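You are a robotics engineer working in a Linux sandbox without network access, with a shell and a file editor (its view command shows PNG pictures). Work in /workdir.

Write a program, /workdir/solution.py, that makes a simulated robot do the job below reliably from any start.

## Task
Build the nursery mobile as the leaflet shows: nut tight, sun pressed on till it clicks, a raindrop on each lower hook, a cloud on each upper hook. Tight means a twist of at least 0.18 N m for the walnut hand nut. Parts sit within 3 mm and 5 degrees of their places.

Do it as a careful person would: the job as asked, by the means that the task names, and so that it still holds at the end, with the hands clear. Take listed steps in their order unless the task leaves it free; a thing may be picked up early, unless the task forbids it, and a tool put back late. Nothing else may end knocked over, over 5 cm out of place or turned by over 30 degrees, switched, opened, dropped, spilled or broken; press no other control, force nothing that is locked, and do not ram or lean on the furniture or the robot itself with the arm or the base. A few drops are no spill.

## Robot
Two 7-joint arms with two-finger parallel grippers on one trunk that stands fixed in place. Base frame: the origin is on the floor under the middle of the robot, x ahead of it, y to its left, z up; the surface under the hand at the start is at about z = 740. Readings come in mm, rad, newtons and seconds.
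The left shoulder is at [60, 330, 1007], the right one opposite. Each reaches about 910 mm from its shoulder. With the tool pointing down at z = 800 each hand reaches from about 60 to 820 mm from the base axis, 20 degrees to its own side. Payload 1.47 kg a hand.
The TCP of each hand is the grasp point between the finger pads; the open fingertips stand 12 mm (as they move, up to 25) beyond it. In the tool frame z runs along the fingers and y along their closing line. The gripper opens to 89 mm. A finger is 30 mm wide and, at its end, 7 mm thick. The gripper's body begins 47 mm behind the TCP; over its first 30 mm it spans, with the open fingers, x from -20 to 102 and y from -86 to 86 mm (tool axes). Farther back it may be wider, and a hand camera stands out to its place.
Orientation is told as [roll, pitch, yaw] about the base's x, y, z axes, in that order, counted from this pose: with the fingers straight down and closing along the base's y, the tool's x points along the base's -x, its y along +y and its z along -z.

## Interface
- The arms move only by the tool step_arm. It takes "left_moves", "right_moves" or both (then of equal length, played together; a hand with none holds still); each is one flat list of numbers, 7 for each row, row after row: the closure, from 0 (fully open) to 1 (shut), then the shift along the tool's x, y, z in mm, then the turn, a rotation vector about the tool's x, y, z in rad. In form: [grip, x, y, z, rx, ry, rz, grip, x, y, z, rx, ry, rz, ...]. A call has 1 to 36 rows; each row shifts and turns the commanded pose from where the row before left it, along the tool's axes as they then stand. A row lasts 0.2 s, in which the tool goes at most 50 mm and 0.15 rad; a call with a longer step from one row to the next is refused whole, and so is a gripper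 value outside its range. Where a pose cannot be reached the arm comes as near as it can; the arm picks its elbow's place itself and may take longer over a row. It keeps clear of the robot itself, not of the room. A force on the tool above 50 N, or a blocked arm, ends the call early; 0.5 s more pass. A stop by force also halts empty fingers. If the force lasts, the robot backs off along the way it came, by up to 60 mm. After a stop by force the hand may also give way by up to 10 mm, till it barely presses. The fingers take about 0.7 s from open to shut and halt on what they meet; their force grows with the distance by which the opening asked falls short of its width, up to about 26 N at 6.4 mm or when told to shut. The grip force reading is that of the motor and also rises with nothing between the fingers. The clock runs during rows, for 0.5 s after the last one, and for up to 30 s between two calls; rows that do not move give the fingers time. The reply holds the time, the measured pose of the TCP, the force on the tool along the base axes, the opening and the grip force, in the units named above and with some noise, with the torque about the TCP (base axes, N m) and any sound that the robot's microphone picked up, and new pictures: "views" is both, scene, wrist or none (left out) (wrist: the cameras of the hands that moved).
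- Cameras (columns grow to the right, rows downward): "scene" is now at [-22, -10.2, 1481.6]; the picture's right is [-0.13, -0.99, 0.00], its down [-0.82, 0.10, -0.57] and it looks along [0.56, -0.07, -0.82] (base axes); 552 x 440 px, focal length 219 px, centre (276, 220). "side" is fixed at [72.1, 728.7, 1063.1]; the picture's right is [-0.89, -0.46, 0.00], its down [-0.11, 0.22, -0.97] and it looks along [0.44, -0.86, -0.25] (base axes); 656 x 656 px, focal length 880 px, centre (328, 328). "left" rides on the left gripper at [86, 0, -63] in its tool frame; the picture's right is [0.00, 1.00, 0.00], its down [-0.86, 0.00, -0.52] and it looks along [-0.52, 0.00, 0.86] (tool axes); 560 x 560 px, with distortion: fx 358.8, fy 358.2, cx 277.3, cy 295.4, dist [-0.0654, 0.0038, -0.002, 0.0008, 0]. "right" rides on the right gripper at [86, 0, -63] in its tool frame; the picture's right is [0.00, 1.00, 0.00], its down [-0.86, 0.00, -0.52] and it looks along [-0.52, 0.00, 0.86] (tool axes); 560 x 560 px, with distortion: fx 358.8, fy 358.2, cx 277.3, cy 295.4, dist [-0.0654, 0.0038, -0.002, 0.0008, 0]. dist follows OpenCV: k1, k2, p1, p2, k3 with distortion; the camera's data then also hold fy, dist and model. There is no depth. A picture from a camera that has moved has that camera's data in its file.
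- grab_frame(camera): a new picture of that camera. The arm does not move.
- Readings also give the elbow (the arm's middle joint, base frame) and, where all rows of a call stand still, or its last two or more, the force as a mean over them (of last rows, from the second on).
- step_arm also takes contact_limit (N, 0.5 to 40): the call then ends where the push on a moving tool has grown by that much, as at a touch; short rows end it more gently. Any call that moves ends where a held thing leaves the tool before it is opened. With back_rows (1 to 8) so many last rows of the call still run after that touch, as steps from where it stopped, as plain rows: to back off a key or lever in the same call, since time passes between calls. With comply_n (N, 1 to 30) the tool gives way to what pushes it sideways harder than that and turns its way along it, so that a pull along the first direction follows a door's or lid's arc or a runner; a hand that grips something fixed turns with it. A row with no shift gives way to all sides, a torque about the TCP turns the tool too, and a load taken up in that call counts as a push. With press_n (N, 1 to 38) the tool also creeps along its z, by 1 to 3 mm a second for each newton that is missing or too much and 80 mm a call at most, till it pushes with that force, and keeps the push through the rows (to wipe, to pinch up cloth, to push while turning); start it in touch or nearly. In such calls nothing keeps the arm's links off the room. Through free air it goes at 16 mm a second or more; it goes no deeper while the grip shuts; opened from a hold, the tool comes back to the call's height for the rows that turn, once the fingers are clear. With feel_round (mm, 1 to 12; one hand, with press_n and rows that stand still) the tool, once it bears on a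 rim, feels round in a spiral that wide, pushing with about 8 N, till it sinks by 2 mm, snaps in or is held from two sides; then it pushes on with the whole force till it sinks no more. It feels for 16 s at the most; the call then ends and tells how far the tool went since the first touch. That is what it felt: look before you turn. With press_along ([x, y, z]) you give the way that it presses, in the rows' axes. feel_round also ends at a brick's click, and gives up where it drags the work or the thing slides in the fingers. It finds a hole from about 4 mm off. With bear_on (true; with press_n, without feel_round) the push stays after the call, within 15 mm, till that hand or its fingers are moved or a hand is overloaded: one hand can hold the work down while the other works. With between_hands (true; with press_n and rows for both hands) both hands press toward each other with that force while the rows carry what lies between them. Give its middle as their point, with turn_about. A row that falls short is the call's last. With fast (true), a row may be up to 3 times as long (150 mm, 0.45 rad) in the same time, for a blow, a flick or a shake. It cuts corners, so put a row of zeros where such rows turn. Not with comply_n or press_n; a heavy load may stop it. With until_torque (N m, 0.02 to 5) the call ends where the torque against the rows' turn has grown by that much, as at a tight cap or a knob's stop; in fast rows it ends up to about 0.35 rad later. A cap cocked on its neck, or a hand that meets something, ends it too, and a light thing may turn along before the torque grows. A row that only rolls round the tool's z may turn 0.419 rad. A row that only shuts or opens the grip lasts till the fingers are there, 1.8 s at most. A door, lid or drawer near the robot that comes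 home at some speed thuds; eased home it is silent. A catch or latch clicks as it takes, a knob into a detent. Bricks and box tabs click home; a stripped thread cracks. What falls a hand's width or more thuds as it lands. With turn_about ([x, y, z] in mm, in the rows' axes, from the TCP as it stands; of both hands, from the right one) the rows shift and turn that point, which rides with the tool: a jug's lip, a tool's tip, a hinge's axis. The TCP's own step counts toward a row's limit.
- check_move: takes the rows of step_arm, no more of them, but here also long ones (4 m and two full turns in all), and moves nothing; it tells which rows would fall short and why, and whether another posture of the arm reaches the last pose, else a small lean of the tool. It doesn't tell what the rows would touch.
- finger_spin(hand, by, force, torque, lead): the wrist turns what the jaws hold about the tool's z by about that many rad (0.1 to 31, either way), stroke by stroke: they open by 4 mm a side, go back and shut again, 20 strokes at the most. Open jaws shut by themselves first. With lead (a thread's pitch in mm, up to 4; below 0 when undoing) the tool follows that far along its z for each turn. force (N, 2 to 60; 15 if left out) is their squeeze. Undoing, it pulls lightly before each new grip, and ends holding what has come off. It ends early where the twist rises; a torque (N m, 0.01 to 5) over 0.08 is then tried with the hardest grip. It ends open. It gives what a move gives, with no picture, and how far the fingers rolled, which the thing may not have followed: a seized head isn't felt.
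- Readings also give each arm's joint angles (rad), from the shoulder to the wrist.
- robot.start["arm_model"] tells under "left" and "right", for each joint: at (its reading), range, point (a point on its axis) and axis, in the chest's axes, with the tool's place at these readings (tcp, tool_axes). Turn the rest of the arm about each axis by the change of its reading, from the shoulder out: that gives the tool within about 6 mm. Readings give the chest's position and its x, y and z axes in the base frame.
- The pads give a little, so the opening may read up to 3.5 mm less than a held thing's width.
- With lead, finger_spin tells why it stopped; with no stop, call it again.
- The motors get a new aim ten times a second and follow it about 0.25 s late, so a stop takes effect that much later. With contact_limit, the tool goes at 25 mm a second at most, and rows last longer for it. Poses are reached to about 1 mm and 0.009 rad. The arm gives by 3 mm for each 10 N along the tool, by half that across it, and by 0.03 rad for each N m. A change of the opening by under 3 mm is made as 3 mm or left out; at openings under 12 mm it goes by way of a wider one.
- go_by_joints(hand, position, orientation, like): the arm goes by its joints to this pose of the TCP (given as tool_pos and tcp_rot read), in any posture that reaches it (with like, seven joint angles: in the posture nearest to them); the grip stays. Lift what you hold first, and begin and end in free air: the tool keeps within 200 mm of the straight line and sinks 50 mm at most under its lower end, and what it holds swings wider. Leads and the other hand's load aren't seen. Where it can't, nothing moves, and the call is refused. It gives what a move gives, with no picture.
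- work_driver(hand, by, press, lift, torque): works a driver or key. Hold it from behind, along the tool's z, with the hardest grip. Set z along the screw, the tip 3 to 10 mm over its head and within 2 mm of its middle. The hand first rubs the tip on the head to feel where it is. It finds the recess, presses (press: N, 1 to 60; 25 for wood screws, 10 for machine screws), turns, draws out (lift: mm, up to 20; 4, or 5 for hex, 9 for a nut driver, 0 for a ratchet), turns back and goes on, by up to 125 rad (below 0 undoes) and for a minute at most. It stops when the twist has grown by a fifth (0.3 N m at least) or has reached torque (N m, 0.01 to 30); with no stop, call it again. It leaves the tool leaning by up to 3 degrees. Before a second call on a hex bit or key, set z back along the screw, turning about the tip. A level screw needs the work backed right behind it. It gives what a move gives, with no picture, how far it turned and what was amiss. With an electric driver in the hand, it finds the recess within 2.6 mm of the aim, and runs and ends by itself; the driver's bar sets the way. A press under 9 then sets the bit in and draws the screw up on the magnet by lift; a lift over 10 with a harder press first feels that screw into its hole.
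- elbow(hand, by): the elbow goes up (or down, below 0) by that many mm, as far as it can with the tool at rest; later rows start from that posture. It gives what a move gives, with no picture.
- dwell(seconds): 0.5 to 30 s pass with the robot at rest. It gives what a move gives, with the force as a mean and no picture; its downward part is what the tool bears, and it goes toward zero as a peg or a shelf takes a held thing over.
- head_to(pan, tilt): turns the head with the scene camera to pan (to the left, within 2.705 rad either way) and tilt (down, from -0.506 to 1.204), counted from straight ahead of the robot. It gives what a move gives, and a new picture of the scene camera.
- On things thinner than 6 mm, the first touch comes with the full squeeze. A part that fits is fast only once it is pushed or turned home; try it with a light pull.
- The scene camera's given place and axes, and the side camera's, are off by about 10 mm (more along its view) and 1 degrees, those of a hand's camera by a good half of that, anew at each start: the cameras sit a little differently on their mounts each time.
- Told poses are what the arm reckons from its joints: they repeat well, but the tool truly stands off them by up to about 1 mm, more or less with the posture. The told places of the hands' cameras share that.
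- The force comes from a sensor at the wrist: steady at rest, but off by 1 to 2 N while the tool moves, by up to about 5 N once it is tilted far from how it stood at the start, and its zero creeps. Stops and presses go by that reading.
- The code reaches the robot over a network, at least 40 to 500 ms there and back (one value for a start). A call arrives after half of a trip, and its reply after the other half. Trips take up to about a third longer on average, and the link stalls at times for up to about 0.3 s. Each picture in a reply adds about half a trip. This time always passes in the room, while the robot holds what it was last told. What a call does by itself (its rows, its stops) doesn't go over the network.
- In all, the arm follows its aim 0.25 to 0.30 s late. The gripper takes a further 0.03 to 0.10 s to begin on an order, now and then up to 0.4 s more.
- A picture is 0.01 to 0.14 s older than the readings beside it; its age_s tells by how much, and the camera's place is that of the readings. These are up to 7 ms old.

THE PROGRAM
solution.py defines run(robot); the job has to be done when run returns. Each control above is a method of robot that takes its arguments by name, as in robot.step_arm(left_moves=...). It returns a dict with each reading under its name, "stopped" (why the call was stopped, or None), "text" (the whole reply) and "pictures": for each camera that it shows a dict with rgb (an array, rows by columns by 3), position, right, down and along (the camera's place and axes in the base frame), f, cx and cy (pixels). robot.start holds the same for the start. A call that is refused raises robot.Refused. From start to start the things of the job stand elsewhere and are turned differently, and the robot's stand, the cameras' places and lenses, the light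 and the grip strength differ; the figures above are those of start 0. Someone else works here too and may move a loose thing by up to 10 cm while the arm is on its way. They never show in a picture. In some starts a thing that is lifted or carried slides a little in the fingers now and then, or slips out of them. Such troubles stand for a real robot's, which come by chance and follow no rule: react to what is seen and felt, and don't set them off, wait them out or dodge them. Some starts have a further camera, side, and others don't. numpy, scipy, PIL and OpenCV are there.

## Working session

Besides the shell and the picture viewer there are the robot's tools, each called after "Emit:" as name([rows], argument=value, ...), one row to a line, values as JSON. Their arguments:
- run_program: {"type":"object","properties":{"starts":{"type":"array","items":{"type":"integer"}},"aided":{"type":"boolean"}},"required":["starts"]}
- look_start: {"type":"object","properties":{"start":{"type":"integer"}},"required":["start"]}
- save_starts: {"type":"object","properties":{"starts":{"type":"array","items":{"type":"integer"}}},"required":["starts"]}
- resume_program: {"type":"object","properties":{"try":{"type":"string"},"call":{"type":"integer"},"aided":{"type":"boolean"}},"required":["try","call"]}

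Start 0 reads:
time: 0.0
left_tool_pos: [384.8, 72.9, 1058.3]
left_tcp_rot: [0.0, 0.0, 0.0]
left_wrist_force: [0.0, 0.0, 0.0]
left_moment: [0.0, 0.0, 0.0]
left_finger_gap: 88.9
left_grasp_force: 0.1
left_joint angles: [0.696, -0.22, -0.023, 2.012, -0.005, 1.349, -2.468]
left_elbow: [50.9, 339.1, 1303.9]
right_tool_pos: [449.2, -376.7, 1064.0]
right_tcp_rot: [0.0, 0.0, 0.002]
right_wrist_force: [0.0, 0.0, 0.0]
right_moment: [0.0, 0.0, 0.0]
right_finger_gap: 88.9
right_grasp_force: 0.0
right_joint angles: [-1.318, -0.574, 0.913, 2.042, 0.447, 1.484, 2.609]
right_elbow: [66.9, -192.1, 1270.0]
chest position: [-0.1, 0.1, 1007.0]
chest axes: [[1.0, 0.0004, 0.0], [-0.0004, 1.0, 0.0], [0.0, 0.0, 1.0]]
head pan, tilt: [-0.127, 0.97]
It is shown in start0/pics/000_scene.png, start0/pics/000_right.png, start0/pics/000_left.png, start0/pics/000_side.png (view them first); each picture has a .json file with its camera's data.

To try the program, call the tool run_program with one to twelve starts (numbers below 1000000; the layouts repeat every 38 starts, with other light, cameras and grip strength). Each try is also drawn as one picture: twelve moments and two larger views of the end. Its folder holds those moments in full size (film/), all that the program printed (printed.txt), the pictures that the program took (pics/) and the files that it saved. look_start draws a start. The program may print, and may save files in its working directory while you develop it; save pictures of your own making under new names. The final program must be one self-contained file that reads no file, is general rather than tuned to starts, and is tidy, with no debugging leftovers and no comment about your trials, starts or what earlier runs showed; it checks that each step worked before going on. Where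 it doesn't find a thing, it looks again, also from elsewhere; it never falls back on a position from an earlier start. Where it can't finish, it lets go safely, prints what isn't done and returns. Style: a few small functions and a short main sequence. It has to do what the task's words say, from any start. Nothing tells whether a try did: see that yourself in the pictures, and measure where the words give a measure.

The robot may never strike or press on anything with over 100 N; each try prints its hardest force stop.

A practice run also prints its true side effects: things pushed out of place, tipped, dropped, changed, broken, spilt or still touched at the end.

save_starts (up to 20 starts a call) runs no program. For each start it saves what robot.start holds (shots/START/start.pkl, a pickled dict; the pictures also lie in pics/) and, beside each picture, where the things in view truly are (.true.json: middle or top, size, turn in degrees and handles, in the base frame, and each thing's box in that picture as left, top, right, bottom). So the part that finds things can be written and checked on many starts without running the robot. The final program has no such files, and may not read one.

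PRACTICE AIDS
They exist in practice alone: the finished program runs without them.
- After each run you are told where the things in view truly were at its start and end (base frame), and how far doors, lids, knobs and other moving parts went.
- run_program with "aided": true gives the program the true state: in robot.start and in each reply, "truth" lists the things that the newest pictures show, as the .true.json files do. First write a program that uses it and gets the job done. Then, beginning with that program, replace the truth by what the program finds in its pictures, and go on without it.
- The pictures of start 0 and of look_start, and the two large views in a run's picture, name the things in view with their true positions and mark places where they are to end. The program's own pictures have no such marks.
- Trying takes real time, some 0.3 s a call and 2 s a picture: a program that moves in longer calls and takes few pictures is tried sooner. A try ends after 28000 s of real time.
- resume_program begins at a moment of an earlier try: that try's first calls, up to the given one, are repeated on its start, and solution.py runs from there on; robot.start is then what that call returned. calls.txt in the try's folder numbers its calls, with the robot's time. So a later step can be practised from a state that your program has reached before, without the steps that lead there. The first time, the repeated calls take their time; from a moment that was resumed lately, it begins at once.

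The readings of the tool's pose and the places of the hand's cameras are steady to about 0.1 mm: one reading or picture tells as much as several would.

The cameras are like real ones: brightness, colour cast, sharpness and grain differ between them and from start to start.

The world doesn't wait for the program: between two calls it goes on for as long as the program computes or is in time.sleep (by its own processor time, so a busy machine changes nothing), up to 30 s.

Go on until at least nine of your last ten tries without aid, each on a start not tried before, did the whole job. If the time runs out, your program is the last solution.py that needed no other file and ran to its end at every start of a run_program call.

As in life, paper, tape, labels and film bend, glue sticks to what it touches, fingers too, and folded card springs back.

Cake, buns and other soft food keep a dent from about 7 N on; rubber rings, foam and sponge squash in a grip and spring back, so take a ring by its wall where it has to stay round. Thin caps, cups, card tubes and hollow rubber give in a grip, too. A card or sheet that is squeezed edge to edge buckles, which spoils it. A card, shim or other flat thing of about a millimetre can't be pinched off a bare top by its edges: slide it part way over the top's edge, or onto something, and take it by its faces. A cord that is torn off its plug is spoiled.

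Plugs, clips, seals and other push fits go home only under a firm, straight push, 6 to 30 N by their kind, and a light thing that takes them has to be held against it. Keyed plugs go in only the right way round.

```bash
cd /workdir; ls -laR . | head -100; cat start0/pics/*.json; nproc; free -g; python3 -V
```

```text
.:
total 16
drwxr-xr-x  4 agent agent 4096 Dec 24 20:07 .
drwxr-xr-x 22 root  root  4096 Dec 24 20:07 ..
drwxr-xr-x  2 agent agent 4096 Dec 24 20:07 pics
drwxr-xr-x  3 agent agent 4096 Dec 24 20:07 start0

./pics:
total 8
drwxr-xr-x 2 agent agent 4096 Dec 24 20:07 .
drwxr-xr-x 4 agent agent 4096 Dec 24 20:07 ..

./start0:
total 12
drwxr-xr-x 3 agent agent 4096 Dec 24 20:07 .
drwxr-xr-x 4 agent agent 4096 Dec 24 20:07 ..
drwxr-xr-x 2 agent agent 4096 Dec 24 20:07 pics

./start0/pics:
total 1872
drwxr-xr-x 2 agent agent   4096 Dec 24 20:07 .
drwxr-xr-x 3 agent agent   4096 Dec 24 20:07 ..
-rw-r--r-- 1 agent agent    271 Jan  1  1970 000_left.json
-rw-r--r-- 1 agent agent 416695 Jan  1  1970 000_left.png
-rw-r--r-- 1 agent agent    271 Jan  1  1970 000_right.json
-rw-r--r-- 1 agent agent 382036 Jan  1  1970 000_right.png
-rw-r--r-- 1 agent agent    197 Jan  1  1970 000_scene.json
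-rw-r--r-- 1 agent agent 387502 Jan  1  1970 000_scene.png
-rw-r--r-- 1 agent agent    196 Jan  1  1970 000_side.json
-rw-r--r-- 1 agent agent 696619 Jan  1  1970 000_side.png
{"position": [298.4, 72.0, 1120.9], "right": [0.0013, 1.0, -0.001], "down": [0.8549, -0.0006, 0.5189], "along": [0.5189, -0.0016, -0.8549], "f": 358.8, "cx": 277.3, "cy": 295.4, "fy": 358.2, "dist": [-0.0654, 0.0038, -0.002, 0.0008, 0], "model": "radial", "age_s": 0.016}{"position": [363.5, -377.6, 1128.1], "right": [-0.0, 1.0, -0.0013], "down": [0.8547, 0.0007, 0.5191], "along": [0.5191, -0.0012, -0.8547], "f": 358.8, "cx": 277.3, "cy": 295.4, "fy": 358.2, "dist": [-0.0654, 0.0038, -0.002, 0.0008, 0], "model": "radial", "age_s": 0.034}{"position": [-22.0, -10.2, 1481.6], "right": [-0.1268, -0.9919, 0.0], "down": [-0.8181, 0.1046, -0.5654], "along": [0.5608, -0.0717, -0.8248], "f": 219.3, "cx": 276.0, "cy": 220.0, "age_s": 0.018}{"position": [72.1, 728.7, 1063.1], "right": [-0.8897, -0.4566, 0.0], "down": [-0.1119, 0.2181, -0.9695], "along": [0.4426, -0.8625, -0.2451], "f": 880.3, "cx": 328.0, "cy": 328.0, "age_s": 0.071}2
               total        used        free      shared  buff/cache   available
Mem:               3           0           3           0           0           3
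Swap:              0           0           0
Python 3.13.15
```

View /workdir/start0/pics/000_scene.png

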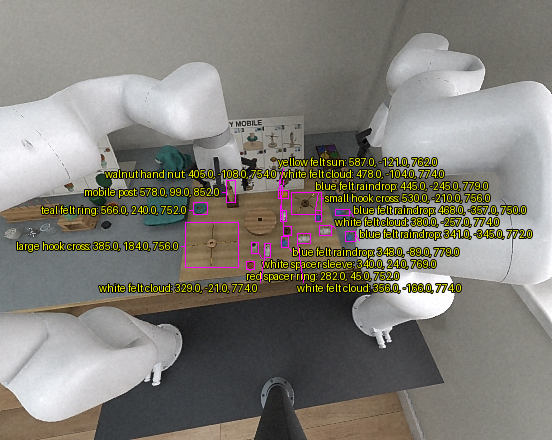

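View /workdir/start0/pics/000_right.png

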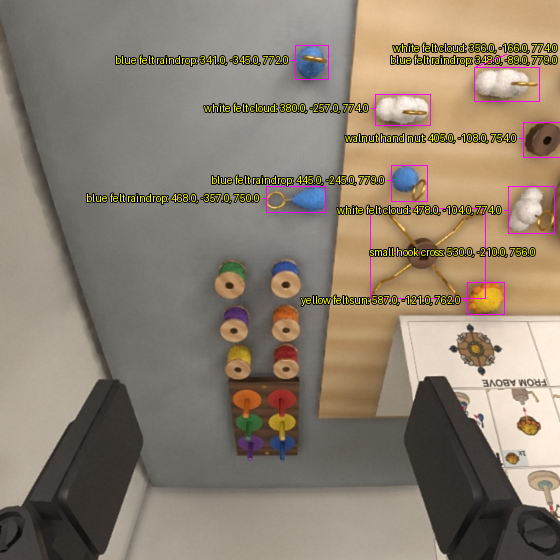

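View /workdir/start0/pics/000_left.png

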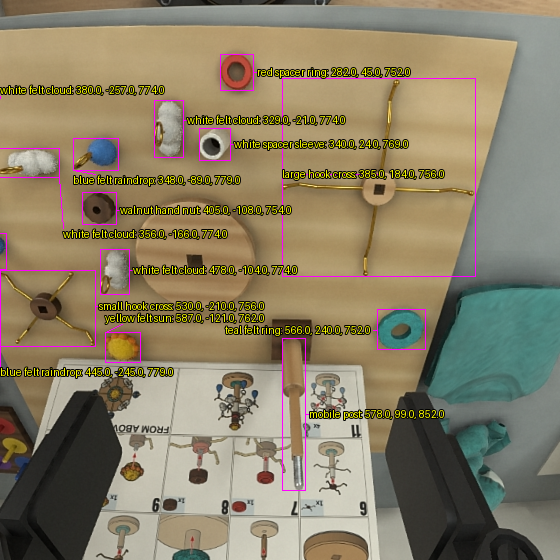

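View /workdir/start0/pics/000_side.png

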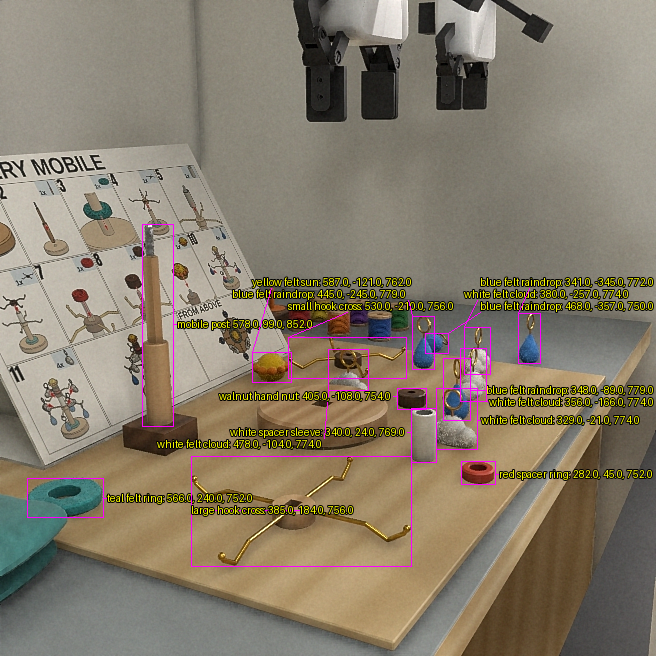

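Emit:
save_starts(starts=[0,1,2,3,4,5,6,7,8,9,10,11,12,13,14,15,16,17,18,19])

```text
shots/0: start.pkl, pics/000_scene.true.json, pics/000_right.true.json, pics/000_left.true.json, pics/000_side.true.json
shots/1: start.pkl, pics/000_scene.true.json, pics/000_right.true.json, pics/000_left.true.json, pics/000_side.true.json
shots/2: start.pkl, pics/000_scene.true.json, pics/000_right.true.json, pics/000_left.true.json, pics/000_side.true.json
shots/3: start.pkl, pics/000_scene.true.json, pics/000_right.true.json, pics/000_left.true.json, pics/000_side.true.json
shots/4: start.pkl, pics/000_scene.true.json, pics/000_right.true.json, pics/000_left.true.json, pics/000_side.true.json
shots/5: start.pkl, pics/000_scene.true.json, pics/000_right.true.json, pics/000_left.true.json, pics/000_side.true.json
shots/6: start.pkl, pics/000_scene.true.json, pics/000_right.true.json, pics/000_left.true.json, pics/000_side.true.json
shots/7: start.pkl, pics/000_scene.true.json, pics/000_right.true.json, pics/000_left.true.json, pics/000_side.true.json
shots/8: start.pkl, pics/000_scene.true.json, pics/000_right.true.json, pics/000_left.true.json, pics/000_side.true.json
shots/9: start.pkl, pics/000_scene.true.json, pics/000_right.true.json, pics/000_left.true.json, pics/000_side.true.json
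shots/10: start.pkl, pics/000_scene.true.json, pics/000_right.true.json, pics/000_left.true.json, pics/000_side.true.json
shots/11: start.pkl, pics/000_scene.true.json, pics/000_right.true.json, pics/000_left.true.json, pics/000_side.true.json
shots/12: start.pkl, pics/000_scene.true.json, pics/000_right.true.json, pics/000_left.true.json, pics/000_side.true.json
shots/13: start.pkl, pics/000_scene.true.json, pics/000_right.true.json, pics/000_left.true.json, pics/000_side.true.json
shots/14: start.pkl, pics/000_scene.true.json, pics/000_right.true.json, pics/000_left.true.json, pics/000_side.true.json
shots/15: start.pkl, pics/000_scene.true.json, pics/000_right.true.json, pics/000_left.true.json, pics/000_side.true.json
shots/16: start.pkl, pics/000_scene.true.json, pics/000_right.true.json, pics/000_left.true.json, pics/000_side.true.json
shots/17: start.pkl, pics/000_scene.true.json, pics/000_right.true.json, pics/000_left.true.json, pics/000_side.true.json
shots/18: start.pkl, pics/000_scene.true.json, pics/000_right.true.json, pics/000_left.true.json, pics/000_side.true.json
shots/19: start.pkl, pics/000_scene.true.json, pics/000_right.true.json, pics/000_left.true.json, pics/000_side.true.json
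```

```bash
cd /workdir; ls -R shots | head -40; cat shots/0/pics/*left*.true.json; python3 -c "
import pickle
d=pickle.load(open('shots/0/start.pkl','rb'))
for k,v in d.items():
    if k!='pictures': print(k,':',v)
    else:
        for c,p in v.items(): print(c,{a:(b if a!='rgb' else b.shape) for a,b in p.items()})
"; pip list 2>/dev/null
```

```text
shots:
0
1
10
11
12
13
14
15
16
17
18
19
2
3
4
5
6
7
8
9

shots/0:
pics
start.pkl

shots/0/pics:
000_left.json
000_left.png
000_left.true.json
000_right.json
000_right.png
000_right.true.json
000_scene.json
000_scene.png
000_scene.true.json
000_side.json
000_side.png
000_side.true.json

{"time_s": 0.0, "things": [{"name": "mobile post", "centre": [578.0, 99.0, 852.0], "size": [24.0, 24.0, 207.0], "yaw": -91.0, "tilt": 0, "foot_top_z": [749.0, 956.0], "box": [282, 338, 305, 490]}, {"name": "teal felt ring", "centre": [566.0, 240.0, 752.0], "size": [58.0, 58.0, 10.0], "yaw": -91.0, "tilt": 0, "foot_top_z": [747.0, 757.0], "box": [377, 309, 425, 349]}, {"name": "large hook cross", "centre": [385.0, 184.0, 756.0], "size": [195.0, 195.0, 17.0], "yaw": -91.0, "tilt": 0, "foot_top_z": [747.0, 764.0], "box": [282, 78, 475, 276]}, {"name": "white spacer sleeve", "centre": [340.0, 24.0, 769.0], "size": [22.0, 22.0, 44.0], "yaw": 79.0, "tilt": 0, "foot_top_z": [747.0, 791.0], "box": [199, 128, 230, 160]}, {"name": "small hook cross", "centre": [530.0, -210.0, 756.0], "size": [108.0, 108.0, 18.0], "yaw": -91.0, "tilt": 0, "foot_top_z": [746.0, 765.0], "box": [-15, 270, 95, 346]}, {"name": "red spacer ring", "centre": [282.0, 45.0, 752.0], "size": [28.0, 28.0, 10.0], "yaw": -136.0, "tilt": 0, "foot_top_z": [747.0, 757.0], "box": [220, 54, 253, 90]}, {"name": "blue felt raindrop", "centre": [348.0, -89.0, 779.0], "size": [25.0, 25.0,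 64.0], "yaw": 128.0, "tilt": 0, "foot_top_z": [747.0, 811.0], "box": [73, 138, 118, 170]}, {"name": "white felt cloud", "centre": [356.0, -166.0, 774.0], "size": [48.0, 22.0, 55.0], "yaw": -91.0, "tilt": 0, "foot_top_z": [747.0, 802.0], "box": [-2, 148, 59, 177]}, {"name": "blue felt raindrop", "centre": [468.0, -357.0, 750.0], "size": [25.0, 25.0, 64.0], "yaw": 177.0, "tilt": 95, "foot_top_z": [729.0, 770.0]}, {"name": "white felt cloud", "centre": [380.0, -257.0, 774.0], "size": [48.0, 22.0, 55.0], "yaw": -91.0, "tilt": 0, "foot_top_z": [747.0, 802.0], "box": [-30, 179, -15, 200]}, {"name": "blue felt raindrop", "centre": [445.0, -245.0, 779.0], "size": [25.0, 25.0, 64.0], "yaw": -19.0, "tilt": 0, "foot_top_z": [747.0, 811.0], "box": [-31, 233, 6, 269]}, {"name": "white felt cloud", "centre": [329.0, -21.0, 774.0], "size": [48.0, 22.0, 55.0], "yaw": -9.0, "tilt": 0, "foot_top_z": [747.0, 802.0], "box": [154, 100, 183, 157]}, {"name": "blue felt raindrop", "centre": [341.0, -345.0, 772.0], "size": [25.0, 25.0, 64.0], "yaw": 81.0, "tilt": 0, "foot_top_z": [740.0, 804.0]}, {"name": "white felt cloud", "centre": [478.0, -104.0, 774.0], "size": [48.0, 22.0, 55.0], "yaw": 171.0, "tilt": 0, "foot_top_z": [747.0, 802.0], "box": [100, 249, 129, 294]}, {"name": "walnut hand nut", "centre": [405.0, -108.0, 754.0], "size": [30.0, 30.0, 14.0], "yaw": 173.0, "tilt": 0, "foot_top_z": [747.0, 761.0], "box": [82, 192, 116, 224]}, {"name": "yellow felt sun", "centre": [587.0, -121.0, 762.0], "size": [44.0, 44.0, 30.0], "yaw": -91.0, "tilt": 0, "foot_top_z": [747.0, 777.0], "box": [105, 332, 140, 362]}]}stopped : None
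text : time: 0.0
left_tool_pos: [384.8, 72.9, 1058.3]
left_tcp_rot: [0.0, 0.0, 0.0]
left_wrist_force: [0.0, 0.0, 0.0]
left_moment: [0.0, 0.0, 0.0]
left_finger_gap: 88.9
left_grasp_force: 0.1
left_joint angles: [0.696, -0.22, -0.023, 2.012, -0.005, 1.349, -2.468]
left_elbow: [50.9, 339.1, 1303.9]
right_tool_pos: [449.2, -376.7, 1064.0]
right_tcp_rot: [0.0, 0.0, 0.002]
right_wrist_force: [0.0, 0.0, 0.0]
right_moment: [0.0, 0.0, 0.0]
right_finger_gap: 88.9
right_grasp_force: 0.0
right_joint angles: [-1.318, -0.574, 0.913, 2.042, 0.447, 1.484, 2.609]
right_elbow: [66.9, -192.1, 1270.0]
chest position: [-0.1, 0.1, 1007.0]
chest axes: [[1.0, 0.0004, 0.0], [-0.0004, 1.0, 0.0], [0.0, 0.0, 1.0]]
head pan, tilt: [-0.127, 0.97]
time : 0.0
left_tool_pos : [384.8, 72.9, 1058.3]
left_tcp_rot : [0.0, 0.0, 0.0]
left_wrist_force : [0.0, 0.0, 0.0]
left_moment : [0.0, 0.0, 0.0]
left_finger_gap : 88.9
left_grasp_force : 0.1
left_joint angles : [0.696, -0.22, -0.023, 2.012, -0.005, 1.349, -2.468]
left_elbow : [50.9, 339.1, 1303.9]
right_tool_pos : [449.2, -376.7, 1064.0]
right_tcp_rot : [0.0, 0.0, 0.002]
right_wrist_force : [0.0, 0.0, 0.0]
right_moment : [0.0, 0.0, 0.0]
right_finger_gap : 88.9
right_grasp_force : 0.0
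right_joint angles : [-1.318, -0.574, 0.913, 2.042, 0.447, 1.484, 2.609]
right_elbow : [66.9, -192.1, 1270.0]
chest position : [-0.1, 0.1, 1007.0]
chest axes : [[1.0, 0.0004, 0.0], [-0.0004, 1.0, 0.0], [0.0, 0.0, 1.0]]
head pan, tilt : [-0.127, 0.97]
scene {'position': array([ -22. ,  -10.2, 1481.6]), 'right': array([-0.1268, -0.9919,  0.    ]), 'down': array([-0.8181,  0.1046, -0.5654]), 'along': array([ 0.5608, -0.0717, -0.8248]), 'f': 219.3, 'cx': 276.0, 'cy': 220.0, 'age_s': 0.018, 'rgb': (440, 552, 3)}
right {'position': array([ 363.5, -377.6, 1128.1]), 'right': array([-0.    ,  1.    , -0.0013]), 'down': array([8.547e-01, 7.000e-04, 5.191e-01]), 'along': array([ 0.5191, -0.0012, -0.8547]), 'f': 358.8, 'cx': 277.3, 'cy': 295.4, 'fy': 358.2, 'dist': array([-0.0654,  0.0038, -0.002 ,  0.0008,  0.    ]), 'model': 'radial', 'age_s': 0.034, 'rgb': (560, 560, 3)}
left {'position': array([ 298.4,   72. , 1120.9]), 'right': array([ 0.0013,  1.    , -0.001 ]), 'down': array([ 8.549e-01, -6.000e-04,  5.189e-01]), 'along': array([ 0.5189, -0.0016, -0.8549]), 'f': 358.8, 'cx': 277.3, 'cy': 295.4, 'fy': 358.2, 'dist': array([-0.0654,  0.0038, -0.002 ,  0.0008,  0.    ]), 'model': 'radial', 'age_s': 0.016, 'rgb': (560, 560, 3)}
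side {'position': array([  72.1,  728.7, 1063.1]), 'right': array([-0.8897, -0.4566,  0.    ]), 'down': array([-0.1119,  0.2181, -0.9695]), 'along': array([ 0.4426, -0.8625, -0.2451]), 'f': 880.3, 'cx': 328.0, 'cy': 328.0, 'age_s': 0.071, 'rgb': (656, 656, 3)}
arm_model : {'left': {'at': [0.69621, -0.22044, -0.02304, 2.01184, -0.00524, 1.35001, -2.4672], 'range': [[-3.05433, 3.05433], [-2.02458, 2.05949], [-3.05433, 3.05433], [-0.05236, 3.15905], [-3.05433, 3.05433], [-1.65806, 3.10669], [-3.05433, 3.05433]], 'point': [[60.0, 330.0, 0.0], [60.0, 330.0, 0.0], [10.8, 371.1, 285.9], [50.9, 339.2, 297.4], [325.4, 120.1, 298.1], [325.4, 120.1, 298.1], [384.7, 72.6, 201.1]], 'axis': [[0.0, 0.0, -1.0], [0.6413, 0.7673, 0.0], [0.1678, -0.1403, -0.9758], [0.6238, 0.7816, -0.0051], [-0.762, 0.6096, 0.2188], [0.6247, 0.7808, 0.0001], [-0.0003, 0.0001, 1.0]], 'slides': [False, False, False, False, False, False, False], 'tcp': [384.8, 72.6, 51.3], 'tool_axes': [[-1.0, 0.0003, -0.0003], [0.0003, 1.0, -0.0001], [0.0003, -0.0001, -1.0]]}, 'right': {'at': [-1.31703, -0.57404, 0.91368, 2.04273, 0.44611, 1.4837, 2.60997], 'range': [[-3.05433, 3.05433], [-2.02458, 2.05949], [-3.05433, 3.05433], [-0.05236, 3.15905], [-3.05433, 3.05433], [-1.65806, 3.10669], [-3.05433, 3.05433]], 'point': [[60.0, -330.0, 0.0], [60.0, -330.0, 0.0], [20.0, -176.0, 246.0], [67.0, -191.6, 263.4], [383.5, -338.5, 303.5], [383.5, -338.5, 303.5], [449.1, -377.0, 206.6]], 'axis': [[0.0, 0.0, 1.0], [0.968, 0.2511, 0.0], [-0.1364, 0.5257, 0.8397], [0.4243, 0.7969, -0.43], [0.8593, -0.5041, -0.0863], [0.506, 0.8625, -0.0002], [0.0005, -0.0005, -1.0]], 'slides': [False, False, False, False, False, False, False], 'tcp': [449.2, -377.1, 56.8], 'tool_axes': [[-1.0, -0.0012, -0.0005], [-0.0012, 1.0, -0.0005], [0.0005, -0.0005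, -1.0]]}}
```

```bash
cd /workdir; python3 -c "
import numpy,scipy,cv2,PIL;print(numpy.__version__,scipy.__version__,cv2.__version__,PIL.__version__)
import importlib
for m in ['torch','sklearn','matplotlib','numba','skimage','mujoco']:
    try: importlib.import_module(m); print(m,'ok')
    except Exception as e: print(m,'no')
"; which gcc g++ cc clang; cat > truth.py <<'E'
import json,glob,sys
def load(s):
    T={}
    for f in sorted(glob.glob(f'shots/{s}/pics/*.true.json')):
        for t in json.load(open(f))['things']:
            T[(t['name'],tuple(t['centre']))]=t
    return list(T.values())
if __name__=='__main__':
  for s in sys.argv[1:]:
    print('start',s)
    for t in sorted(load(s),key=lambda t:t['name']):
        print('   ',t['name'],t['centre'],t['size'],t['yaw'],t['tilt'],t['foot_top_z'],{k:v for k,v in t.items() if k not in('name','centre','size','yaw','tilt','foot_top_z','box')})
E
python3 truth.py 0 1 2 3 4 5; ls shots/*/pics/*side.png | wc -l
```

```text
2.3.5 1.16.1 4.12.0 12.3.0
torch no
sklearn no
matplotlib no
numba no
skimage no
mujoco ok
start 0
    blue felt raindrop [348.0, -89.0, 779.0] [25.0, 25.0, 64.0] 128.0 0 [747.0, 811.0] {}
    blue felt raindrop [468.0, -357.0, 750.0] [25.0, 25.0, 64.0] 177.0 95 [729.0, 770.0] {}
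    blue felt raindrop [445.0, -245.0, 779.0] [25.0, 25.0, 64.0] -19.0 0 [747.0, 811.0] {}
    blue felt raindrop [341.0, -345.0, 772.0] [25.0, 25.0, 64.0] 81.0 0 [740.0, 804.0] {}
    large hook cross [385.0, 184.0, 756.0] [195.0, 195.0, 17.0] -91.0 0 [747.0, 764.0] {}
    mobile post [578.0, 99.0, 852.0] [24.0, 24.0, 207.0] -91.0 0 [749.0, 956.0] {}
    red spacer ring [282.0, 45.0, 752.0] [28.0, 28.0, 10.0] -136.0 0 [747.0, 757.0] {}
    small hook cross [530.0, -210.0, 756.0] [108.0, 108.0, 18.0] -91.0 0 [746.0, 765.0] {}
    teal felt ring [566.0, 240.0, 752.0] [58.0, 58.0, 10.0] -91.0 0 [747.0, 757.0] {}
    walnut hand nut [405.0, -108.0, 754.0] [30.0, 30.0, 14.0] 173.0 0 [747.0, 761.0] {}
    white felt cloud [356.0, -166.0, 774.0] [48.0, 22.0, 55.0] -91.0 0 [747.0, 802.0] {}
    white felt cloud [380.0, -257.0, 774.0] [48.0, 22.0, 55.0] -91.0 0 [747.0, 802.0] {}
    white felt cloud [329.0, -21.0, 774.0] [48.0, 22.0, 55.0] -9.0 0 [747.0, 802.0] {}
    white felt cloud [478.0, -104.0, 774.0] [48.0, 22.0, 55.0] 171.0 0 [747.0, 802.0] {}
    white spacer sleeve [340.0, 24.0, 769.0] [22.0, 22.0, 44.0] 79.0 0 [747.0, 791.0] {}
    yellow felt sun [587.0, -121.0, 762.0] [44.0, 44.0, 30.0] -91.0 0 [747.0, 777.0] {}
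start 1
    blue felt raindrop [371.0, -294.0, 772.0] [25.0, 25.0, 64.0] -53.0 0 [740.0, 804.0] {}
    blue felt raindrop [289.0, -283.0, 772.0] [25.0, 25.0, 64.0] 56.0 0 [740.0, 804.0] {}
    blue felt raindrop [261.0, -166.0, 779.0] [25.0, 25.0, 64.0] -174.0 0 [747.0, 811.0] {}
    blue felt raindrop [222.0, -289.0, 772.0] [25.0, 25.0, 64.0] -75.0 0 [740.0, 804.0] {}
    large hook cross [335.0, 234.0, 756.0] [195.0, 195.0, 17.0] -91.0 0 [747.0, 764.0] {}
    mobile post [528.0, 149.0, 852.0] [24.0, 24.0, 207.0] -91.0 0 [749.0, 956.0] {}
    red spacer ring [298.0, 86.0, 752.0] [28.0, 28.0, 10.0] -116.0 0 [747.0, 757.0] {}
    small hook cross [480.0, -160.0, 756.0] [108.0, 108.0, 18.0] -91.0 0 [746.0, 765.0] {}
    teal felt ring [516.0, 290.0, 752.0] [58.0, 58.0, 10.0] -91.0 0 [747.0, 757.0] {}
    walnut hand nut [231.0, -67.0, 754.0] [30.0, 30.0, 14.0] 43.0 0 [747.0, 761.0] {}
    white felt cloud [449.0, -279.0, 771.0] [48.0, 22.0, 55.0] -108.0 15 [737.0, 804.0] {}
    white felt cloud [368.0, -142.0, 774.0] [48.0, 22.0, 55.0] -63.0 0 [747.0, 802.0] {}
    white felt cloud [294.0, -25.0, 774.0] [48.0, 22.0, 55.0] -121.0 0 [747.0, 802.0] {}
    white felt cloud [369.0, -75.0, 774.0] [48.0, 22.0, 55.0] 176.0 0 [747.0, 802.0] {}
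    white spacer sleeve [484.0, 214.0, 769.0] [22.0, 22.0, 44.0] -1.0 0 [747.0, 791.0] {}
    yellow felt sun [537.0, -71.0, 762.0] [44.0, 44.0, 30.0] -91.0 0 [747.0, 777.0] {}
start 2
    blue felt raindrop [356.0, -102.0, 779.0] [25.0, 25.0, 64.0] -124.0 0 [747.0, 811.0] {}
    blue felt raindrop [324.0, -334.0, 772.0] [25.0, 25.0, 64.0] 127.0 0 [740.0, 804.0] {}
    blue felt raindrop [424.0, -111.0, 779.0] [25.0, 25.0, 64.0] 155.0 0 [747.0, 811.0] {}
    blue felt raindrop [338.0, -221.0, 779.0] [25.0, 25.0, 64.0] 170.0 0 [747.0, 811.0] {}
    large hook cross [385.0, 184.0, 756.0] [195.0, 195.0, 17.0] -91.0 0 [747.0, 764.0] {}
    mobile post [578.0, 99.0, 852.0] [24.0, 24.0, 207.0] -91.0 0 [749.0, 956.0] {}
    red spacer ring [342.0, -12.0, 752.0] [28.0, 28.0, 10.0] 25.0 0 [747.0, 757.0] {}
    small hook cross [530.0, -210.0, 756.0] [108.0, 108.0, 18.0] -91.0 0 [746.0, 765.0] {}
    teal felt ring [566.0, 240.0, 752.0] [58.0, 58.0, 10.0] -91.0 0 [747.0, 757.0] {}
    walnut hand nut [351.0, 48.0, 754.0] [30.0, 30.0, 14.0] -169.0 0 [747.0, 761.0] {}
    white felt cloud [427.0, -217.0, 774.0] [48.0, 22.0, 55.0] -18.0 0 [747.0, 802.0] {}
    white felt cloud [299.0, -120.0, 774.0] [48.0, 22.0, 55.0] -79.0 0 [747.0, 802.0] {}
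    white felt cloud [468.0, -292.0, 774.0] [48.0, 22.0, 55.0] 173.0 0 [747.0, 802.0] {}
    white felt cloud [385.0, -319.0, 771.0] [48.0, 22.0, 55.0] -61.0 20 [737.0, 806.0] {}
    white spacer sleeve [512.0, 171.0, 769.0] [22.0, 22.0, 44.0] -3.0 0 [747.0, 791.0] {}
    yellow felt sun [587.0, -121.0, 762.0] [44.0, 44.0, 30.0] -91.0 0 [747.0, 777.0] {}
start 3
    blue felt raindrop [493.0, -13.0, 779.0] [25.0, 25.0, 64.0] -108.0 0 [747.0, 811.0] {}
    blue felt raindrop [416.0, -244.0, 772.0] [25.0, 25.0, 64.0] 123.0 0 [740.0, 804.0] {}
    blue felt raindrop [473.0, -226.0, 772.0] [25.0, 25.0, 64.0] 72.0 0 [740.0, 804.0] {}
    blue felt raindrop [288.0, -244.0, 772.0] [25.0, 25.0, 64.0] -129.0 0 [740.0, 804.0] {}
    large hook cross [385.0, 284.0, 756.0] [195.0, 195.0, 17.0] -91.0 0 [747.0, 764.0] {}
    mobile post [578.0, 199.0, 852.0] [24.0, 24.0, 207.0] -91.0 0 [749.0, 956.0] {}
    red spacer ring [420.0, -99.0, 752.0] [28.0, 28.0, 10.0] -21.0 0 [747.0, 757.0] {}
    small hook cross [530.0, -110.0, 756.0] [108.0, 108.0, 18.0] -91.0 0 [746.0, 765.0] {}
    teal felt ring [566.0, 340.0, 752.0] [58.0, 58.0, 10.0] -91.0 0 [747.0, 757.0] {}
    walnut hand nut [289.0, -80.0, 754.0] [30.0, 30.0, 14.0] 169.0 0 [747.0, 761.0] {}
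    white felt cloud [352.0, 96.0, 774.0] [48.0, 22.0, 55.0] -52.0 0 [747.0, 802.0] {}
    white felt cloud [354.0, -154.0, 774.0] [48.0, 22.0, 55.0] -91.0 0 [747.0, 802.0] {}
    white felt cloud [397.0, -24.0, 774.0] [48.0, 22.0, 55.0] 12.0 0 [747.0, 802.0] {}
    white felt cloud [353.0, -88.0, 774.0] [48.0, 22.0, 55.0] 138.0 0 [747.0, 802.0] {}
    white spacer sleeve [526.0, 267.0, 769.0] [22.0, 22.0, 44.0] -57.0 0 [747.0, 791.0] {}
    yellow felt sun [564.0, 63.0, 762.0] [44.0, 44.0, 30.0] 97.0 0 [747.0, 777.0] {}
start 4
    blue felt raindrop [444.0, -135.0, 779.0] [25.0, 25.0, 64.0] 21.0 0 [747.0, 811.0] {}
    blue felt raindrop [360.0, -344.0, 772.0] [25.0, 25.0, 64.0] -171.0 0 [740.0, 804.0] {}
    blue felt raindrop [277.0, -164.0, 779.0] [25.0, 25.0, 64.0] -56.0 0 [747.0, 811.0] {}
    blue felt raindrop [394.0, -118.0, 779.0] [25.0, 25.0, 64.0] 101.0 0 [747.0, 811.0] {}
    large hook cross [385.0, 184.0, 756.0] [195.0, 195.0, 17.0] -91.0 0 [747.0, 764.0] {}
    mobile post [578.0, 99.0, 852.0] [24.0, 24.0, 207.0] -91.0 0 [749.0, 956.0] {}
    red spacer ring [288.0, -44.0, 752.0] [28.0, 28.0, 10.0] -100.0 0 [747.0, 757.0] {}
    small hook cross [530.0, -210.0, 756.0] [108.0, 108.0, 18.0] -91.0 0 [746.0, 765.0] {}
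    teal felt ring [566.0, 240.0, 752.0] [58.0, 58.0, 10.0] -91.0 0 [747.0, 757.0] {}
    walnut hand nut [463.0, -315.0, 752.0] [30.0, 30.0, 14.0] 38.0 21 [738.0, 766.0] {}
    white felt cloud [344.0, -75.0, 774.0] [48.0, 22.0, 55.0] -122.0 0 [747.0, 802.0] {}
    white felt cloud [376.0, -211.0, 774.0] [48.0, 22.0, 55.0] 93.0 0 [747.0, 802.0] {}
    white felt cloud [304.0, -344.0, 767.0] [48.0, 22.0, 55.0] -147.0 0 [740.0, 795.0] {}
    white felt cloud [285.0, -250.0, 774.0] [48.0, 22.0, 55.0] -132.0 0 [747.0, 802.0] {}
    white spacer sleeve [642.0, 231.0, 769.0] [22.0, 22.0, 44.0] -113.0 0 [747.0, 791.0] {}
    yellow felt sun [587.0, -121.0, 762.0] [44.0, 44.0, 30.0] -91.0 0 [747.0, 777.0] {}
start 5
    blue felt raindrop [298.0, 69.0, 779.0] [25.0, 25.0, 64.0] -112.0 0 [747.0, 811.0] {}
    blue felt raindrop [300.0, 8.0, 779.0] [25.0, 25.0, 64.0] -46.0 0 [747.0, 811.0] {}
    blue felt raindrop [290.0, -273.0, 772.0] [25.0, 25.0, 64.0] 109.0 0 [740.0, 804.0] {}
    blue felt raindrop [415.0, -253.0, 779.0] [25.0, 25.0, 64.0] 8.0 0 [747.0, 811.0] {}
    large hook cross [335.0, 234.0, 756.0] [195.0, 195.0, 17.0] -91.0 0 [747.0, 764.0] {}
    mobile post [528.0, 149.0, 852.0] [24.0, 24.0, 207.0] -91.0 0 [749.0, 956.0] {}
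    red spacer ring [229.0, 54.0, 752.0] [28.0, 28.0, 10.0] 92.0 0 [747.0, 757.0] {}
    small hook cross [480.0, -160.0, 756.0] [108.0, 108.0, 18.0] -91.0 0 [746.0, 765.0] {}
    teal felt ring [516.0, 290.0, 752.0] [58.0, 58.0, 10.0] -91.0 0 [747.0, 757.0] {}
    walnut hand nut [310.0, -47.0, 754.0] [30.0, 30.0, 14.0] -134.0 0 [747.0, 761.0] {}
    white felt cloud [378.0, -146.0, 774.0] [48.0, 22.0, 55.0] 27.0 0 [747.0, 802.0] {}
    white felt cloud [248.0, -84.0, 774.0] [48.0, 22.0, 55.0] -15.0 0 [747.0, 802.0] {}
    white felt cloud [257.0, -205.0, 774.0] [48.0, 22.0, 55.0] 111.0 0 [747.0, 802.0] {}
    white felt cloud [337.0, -216.0, 774.0] [48.0, 22.0, 55.0] 153.0 0 [747.0, 802.0] {}
    white spacer sleeve [597.0, 278.0, 769.0] [22.0, 22.0, 44.0] -29.0 0 [747.0, 791.0] {}
    yellow felt sun [537.0, -71.0, 762.0] [44.0, 44.0, 30.0] -91.0 0 [747.0, 777.0] {}
20which: no gcc in (/usr/local/sbin:/usr/local/bin:/usr/sbin:/usr/bin:/sbin:/bin)
which: no g++ in (/usr/local/sbin:/usr/local/bin:/usr/sbin:/usr/bin:/sbin:/bin)
which: no cc in (/usr/local/sbin:/usr/local/bin:/usr/sbin:/usr/bin:/sbin:/bin)
which: no clang in (/usr/local/sbin:/usr/local/bin:/usr/sbin:/usr/bin:/sbin:/bin)
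```

```bash
cd /workdir; cat > mont.py <<'E'
import sys,cv2,numpy as np
def mont(files,out,cols=3,size=None):
    ims=[cv2.imread(f) if isinstance(f,str) else f for f in files]
    if size: ims=[cv2.resize(i,(size,int(i.shape[0]*size/i.shape[1])),interpolation=cv2.INTER_AREA if size<i.shape[1] else cv2.INTER_CUBIC) for i in ims]
    h=max(i.shape[0] for i in ims);w=max(i.shape[1] for i in ims)
    rows=(len(ims)+cols-1)//cols
    M=np.zeros((rows*h,cols*w,3),np.uint8)
    for k,i in enumerate(ims):
        M[k//cols*h:k//cols*h+i.shape[0],k%cols*w:k%cols*w+i.shape[1]]=i
    cv2.imwrite(out,M)
if __name__=='__main__':
    mont(sys.argv[4:],sys.argv[1],int(sys.argv[2]),int(sys.argv[3]) or None)
E
mkdir -p v; python3 mont.py v/a.png 3 0 shots/{1,2,3,4,5,6,7,8,9}/pics/000_scene.png; python3 -c "
import cv2
i=cv2.imread('shots/0/pics/000_side.png')[130:480,0:330]
cv2.imwrite('v/b.png',cv2.resize(i,None,fx=3.5,fy=3.5,interpolation=cv2.INTER_CUBIC))"
```

```text
(no output)
```

View /workdir/v/a.png

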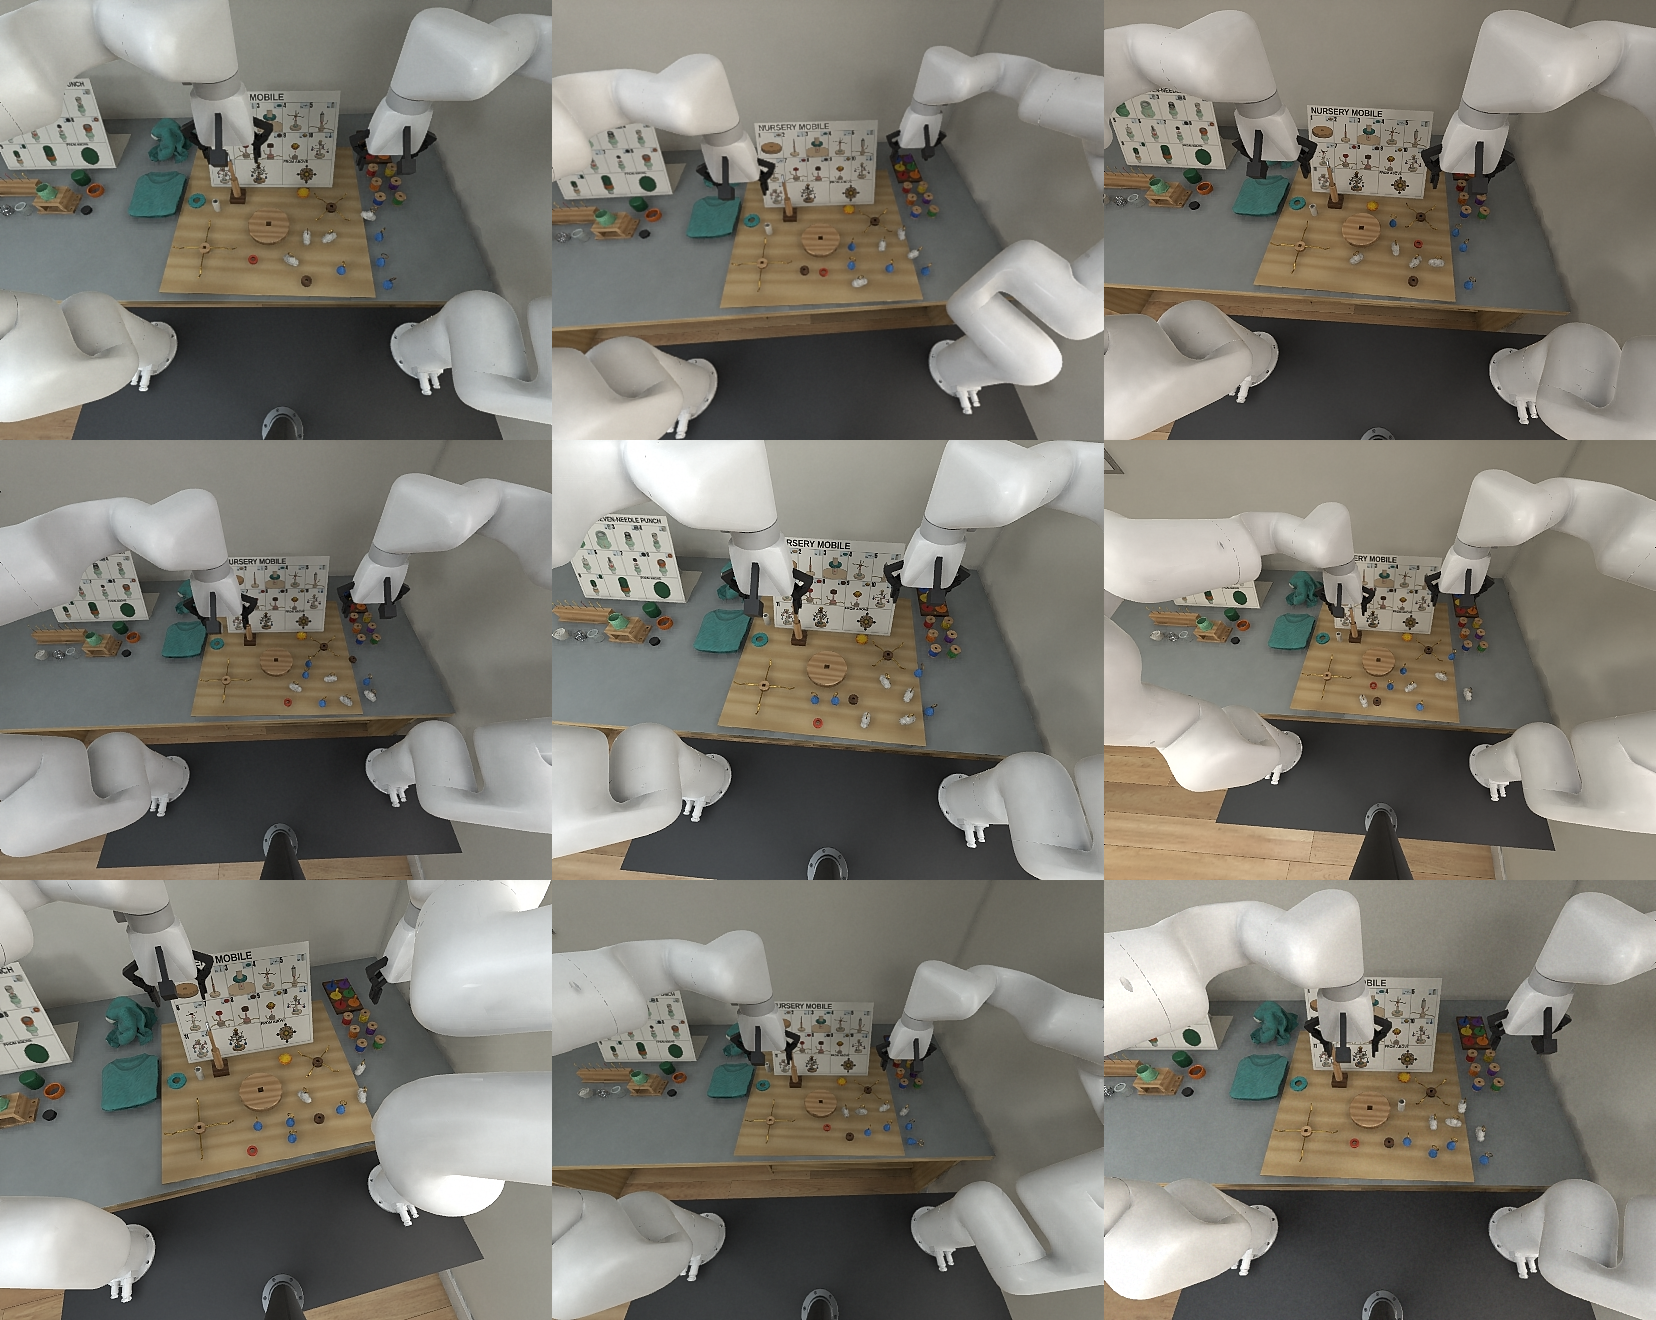

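View /workdir/v/b.png

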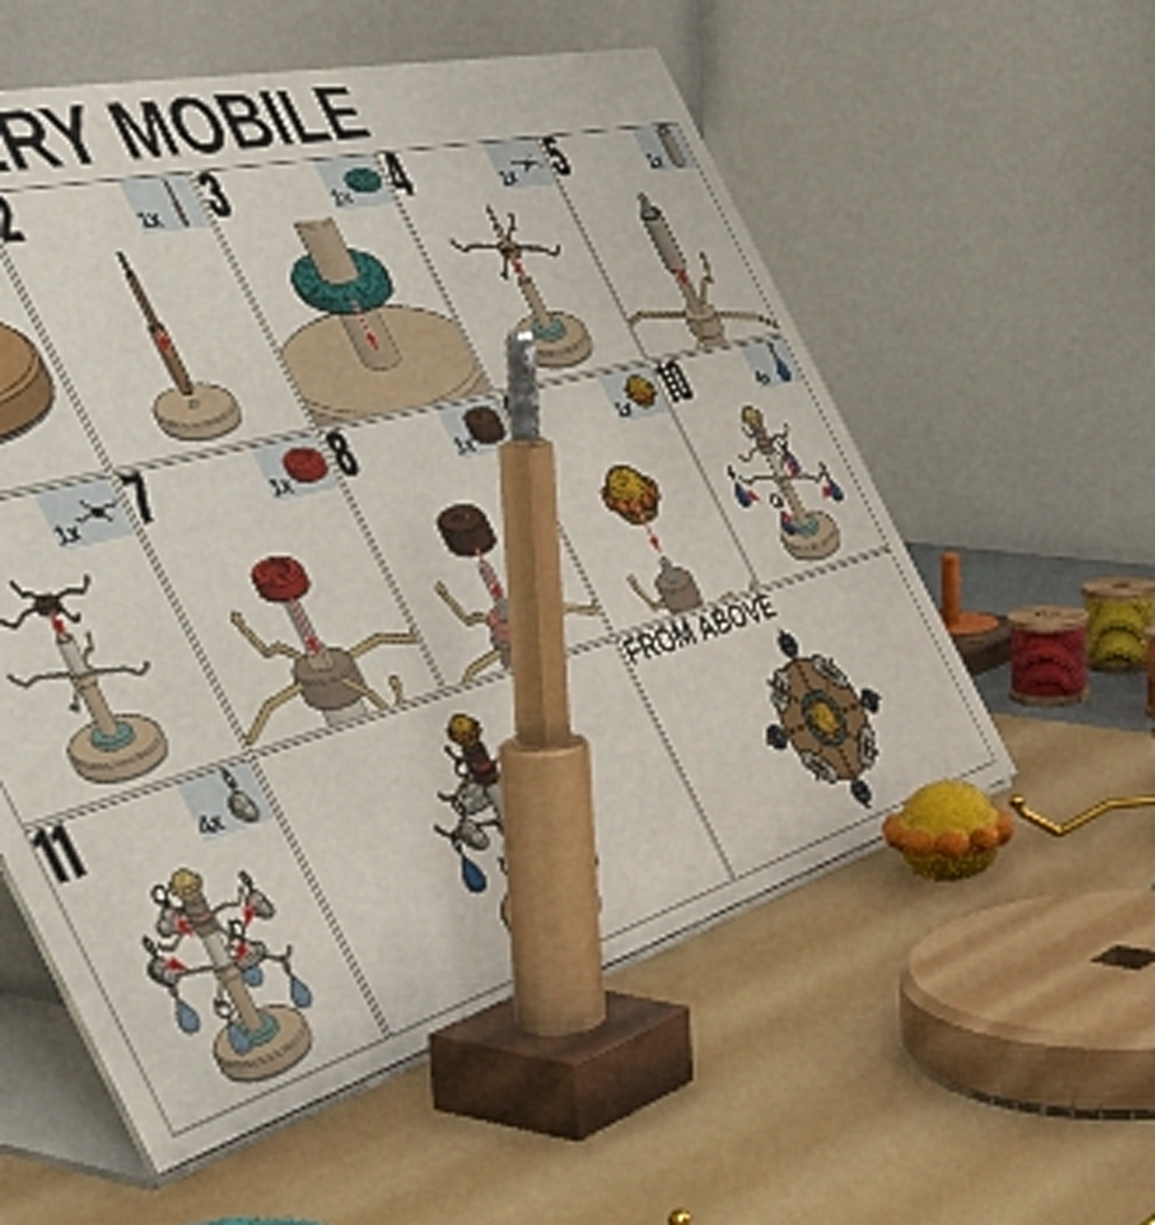

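Emit:
save_starts(starts=[20,21,22,23,24,25,26,27,28,29,30,31,32,33,34,35,36,37,38,39])

```text
shots/20: start.pkl, pics/000_scene.true.json, pics/000_right.true.json, pics/000_left.true.json, pics/000_side.true.json
shots/21: start.pkl, pics/000_scene.true.json, pics/000_right.true.json, pics/000_left.true.json, pics/000_side.true.json
shots/22: start.pkl, pics/000_scene.true.json, pics/000_right.true.json, pics/000_left.true.json, pics/000_side.true.json
shots/23: start.pkl, pics/000_scene.true.json, pics/000_right.true.json, pics/000_left.true.json, pics/000_side.true.json
shots/24: start.pkl, pics/000_scene.true.json, pics/000_right.true.json, pics/000_left.true.json, pics/000_side.true.json
shots/25: start.pkl, pics/000_scene.true.json, pics/000_right.true.json, pics/000_left.true.json, pics/000_side.true.json
shots/26: start.pkl, pics/000_scene.true.json, pics/000_right.true.json, pics/000_left.true.json, pics/000_side.true.json
shots/27: start.pkl, pics/000_scene.true.json, pics/000_right.true.json, pics/000_left.true.json, pics/000_side.true.json
shots/28: start.pkl, pics/000_scene.true.json, pics/000_right.true.json, pics/000_left.true.json, pics/000_side.true.json
shots/29: start.pkl, pics/000_scene.true.json, pics/000_right.true.json, pics/000_left.true.json, pics/000_side.true.json
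shots/30: start.pkl, pics/000_scene.true.json, pics/000_right.true.json, pics/000_left.true.json, pics/000_side.true.json
shots/31: start.pkl, pics/000_scene.true.json, pics/000_right.true.json, pics/000_left.true.json, pics/000_side.true.json
shots/32: start.pkl, pics/000_scene.true.json, pics/000_right.true.json, pics/000_left.true.json, pics/000_side.true.json
shots/33: start.pkl, pics/000_scene.true.json, pics/000_right.true.json, pics/000_left.true.json, pics/000_side.true.json
shots/34: start.pkl, pics/000_scene.true.json, pics/000_right.true.json, pics/000_left.true.json, pics/000_side.true.json
shots/35: start.pkl, pics/000_scene.true.json, pics/000_right.true.json, pics/000_left.true.json, pics/000_side.true.json
shots/36: start.pkl, pics/000_scene.true.json, pics/000_right.true.json, pics/000_left.true.json, pics/000_side.true.json
shots/37: start.pkl, pics/000_scene.true.json, pics/000_right.true.json, pics/000_left.true.json, pics/000_side.true.json
shots/38: start.pkl, pics/000_scene.true.json, pics/000_right.true.json, pics/000_left.true.json, pics/000_side.true.json
shots/39: start.pkl, pics/000_scene.true.json, pics/000_right.true.json, pics/000_left.true.json, pics/000_side.true.json
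```

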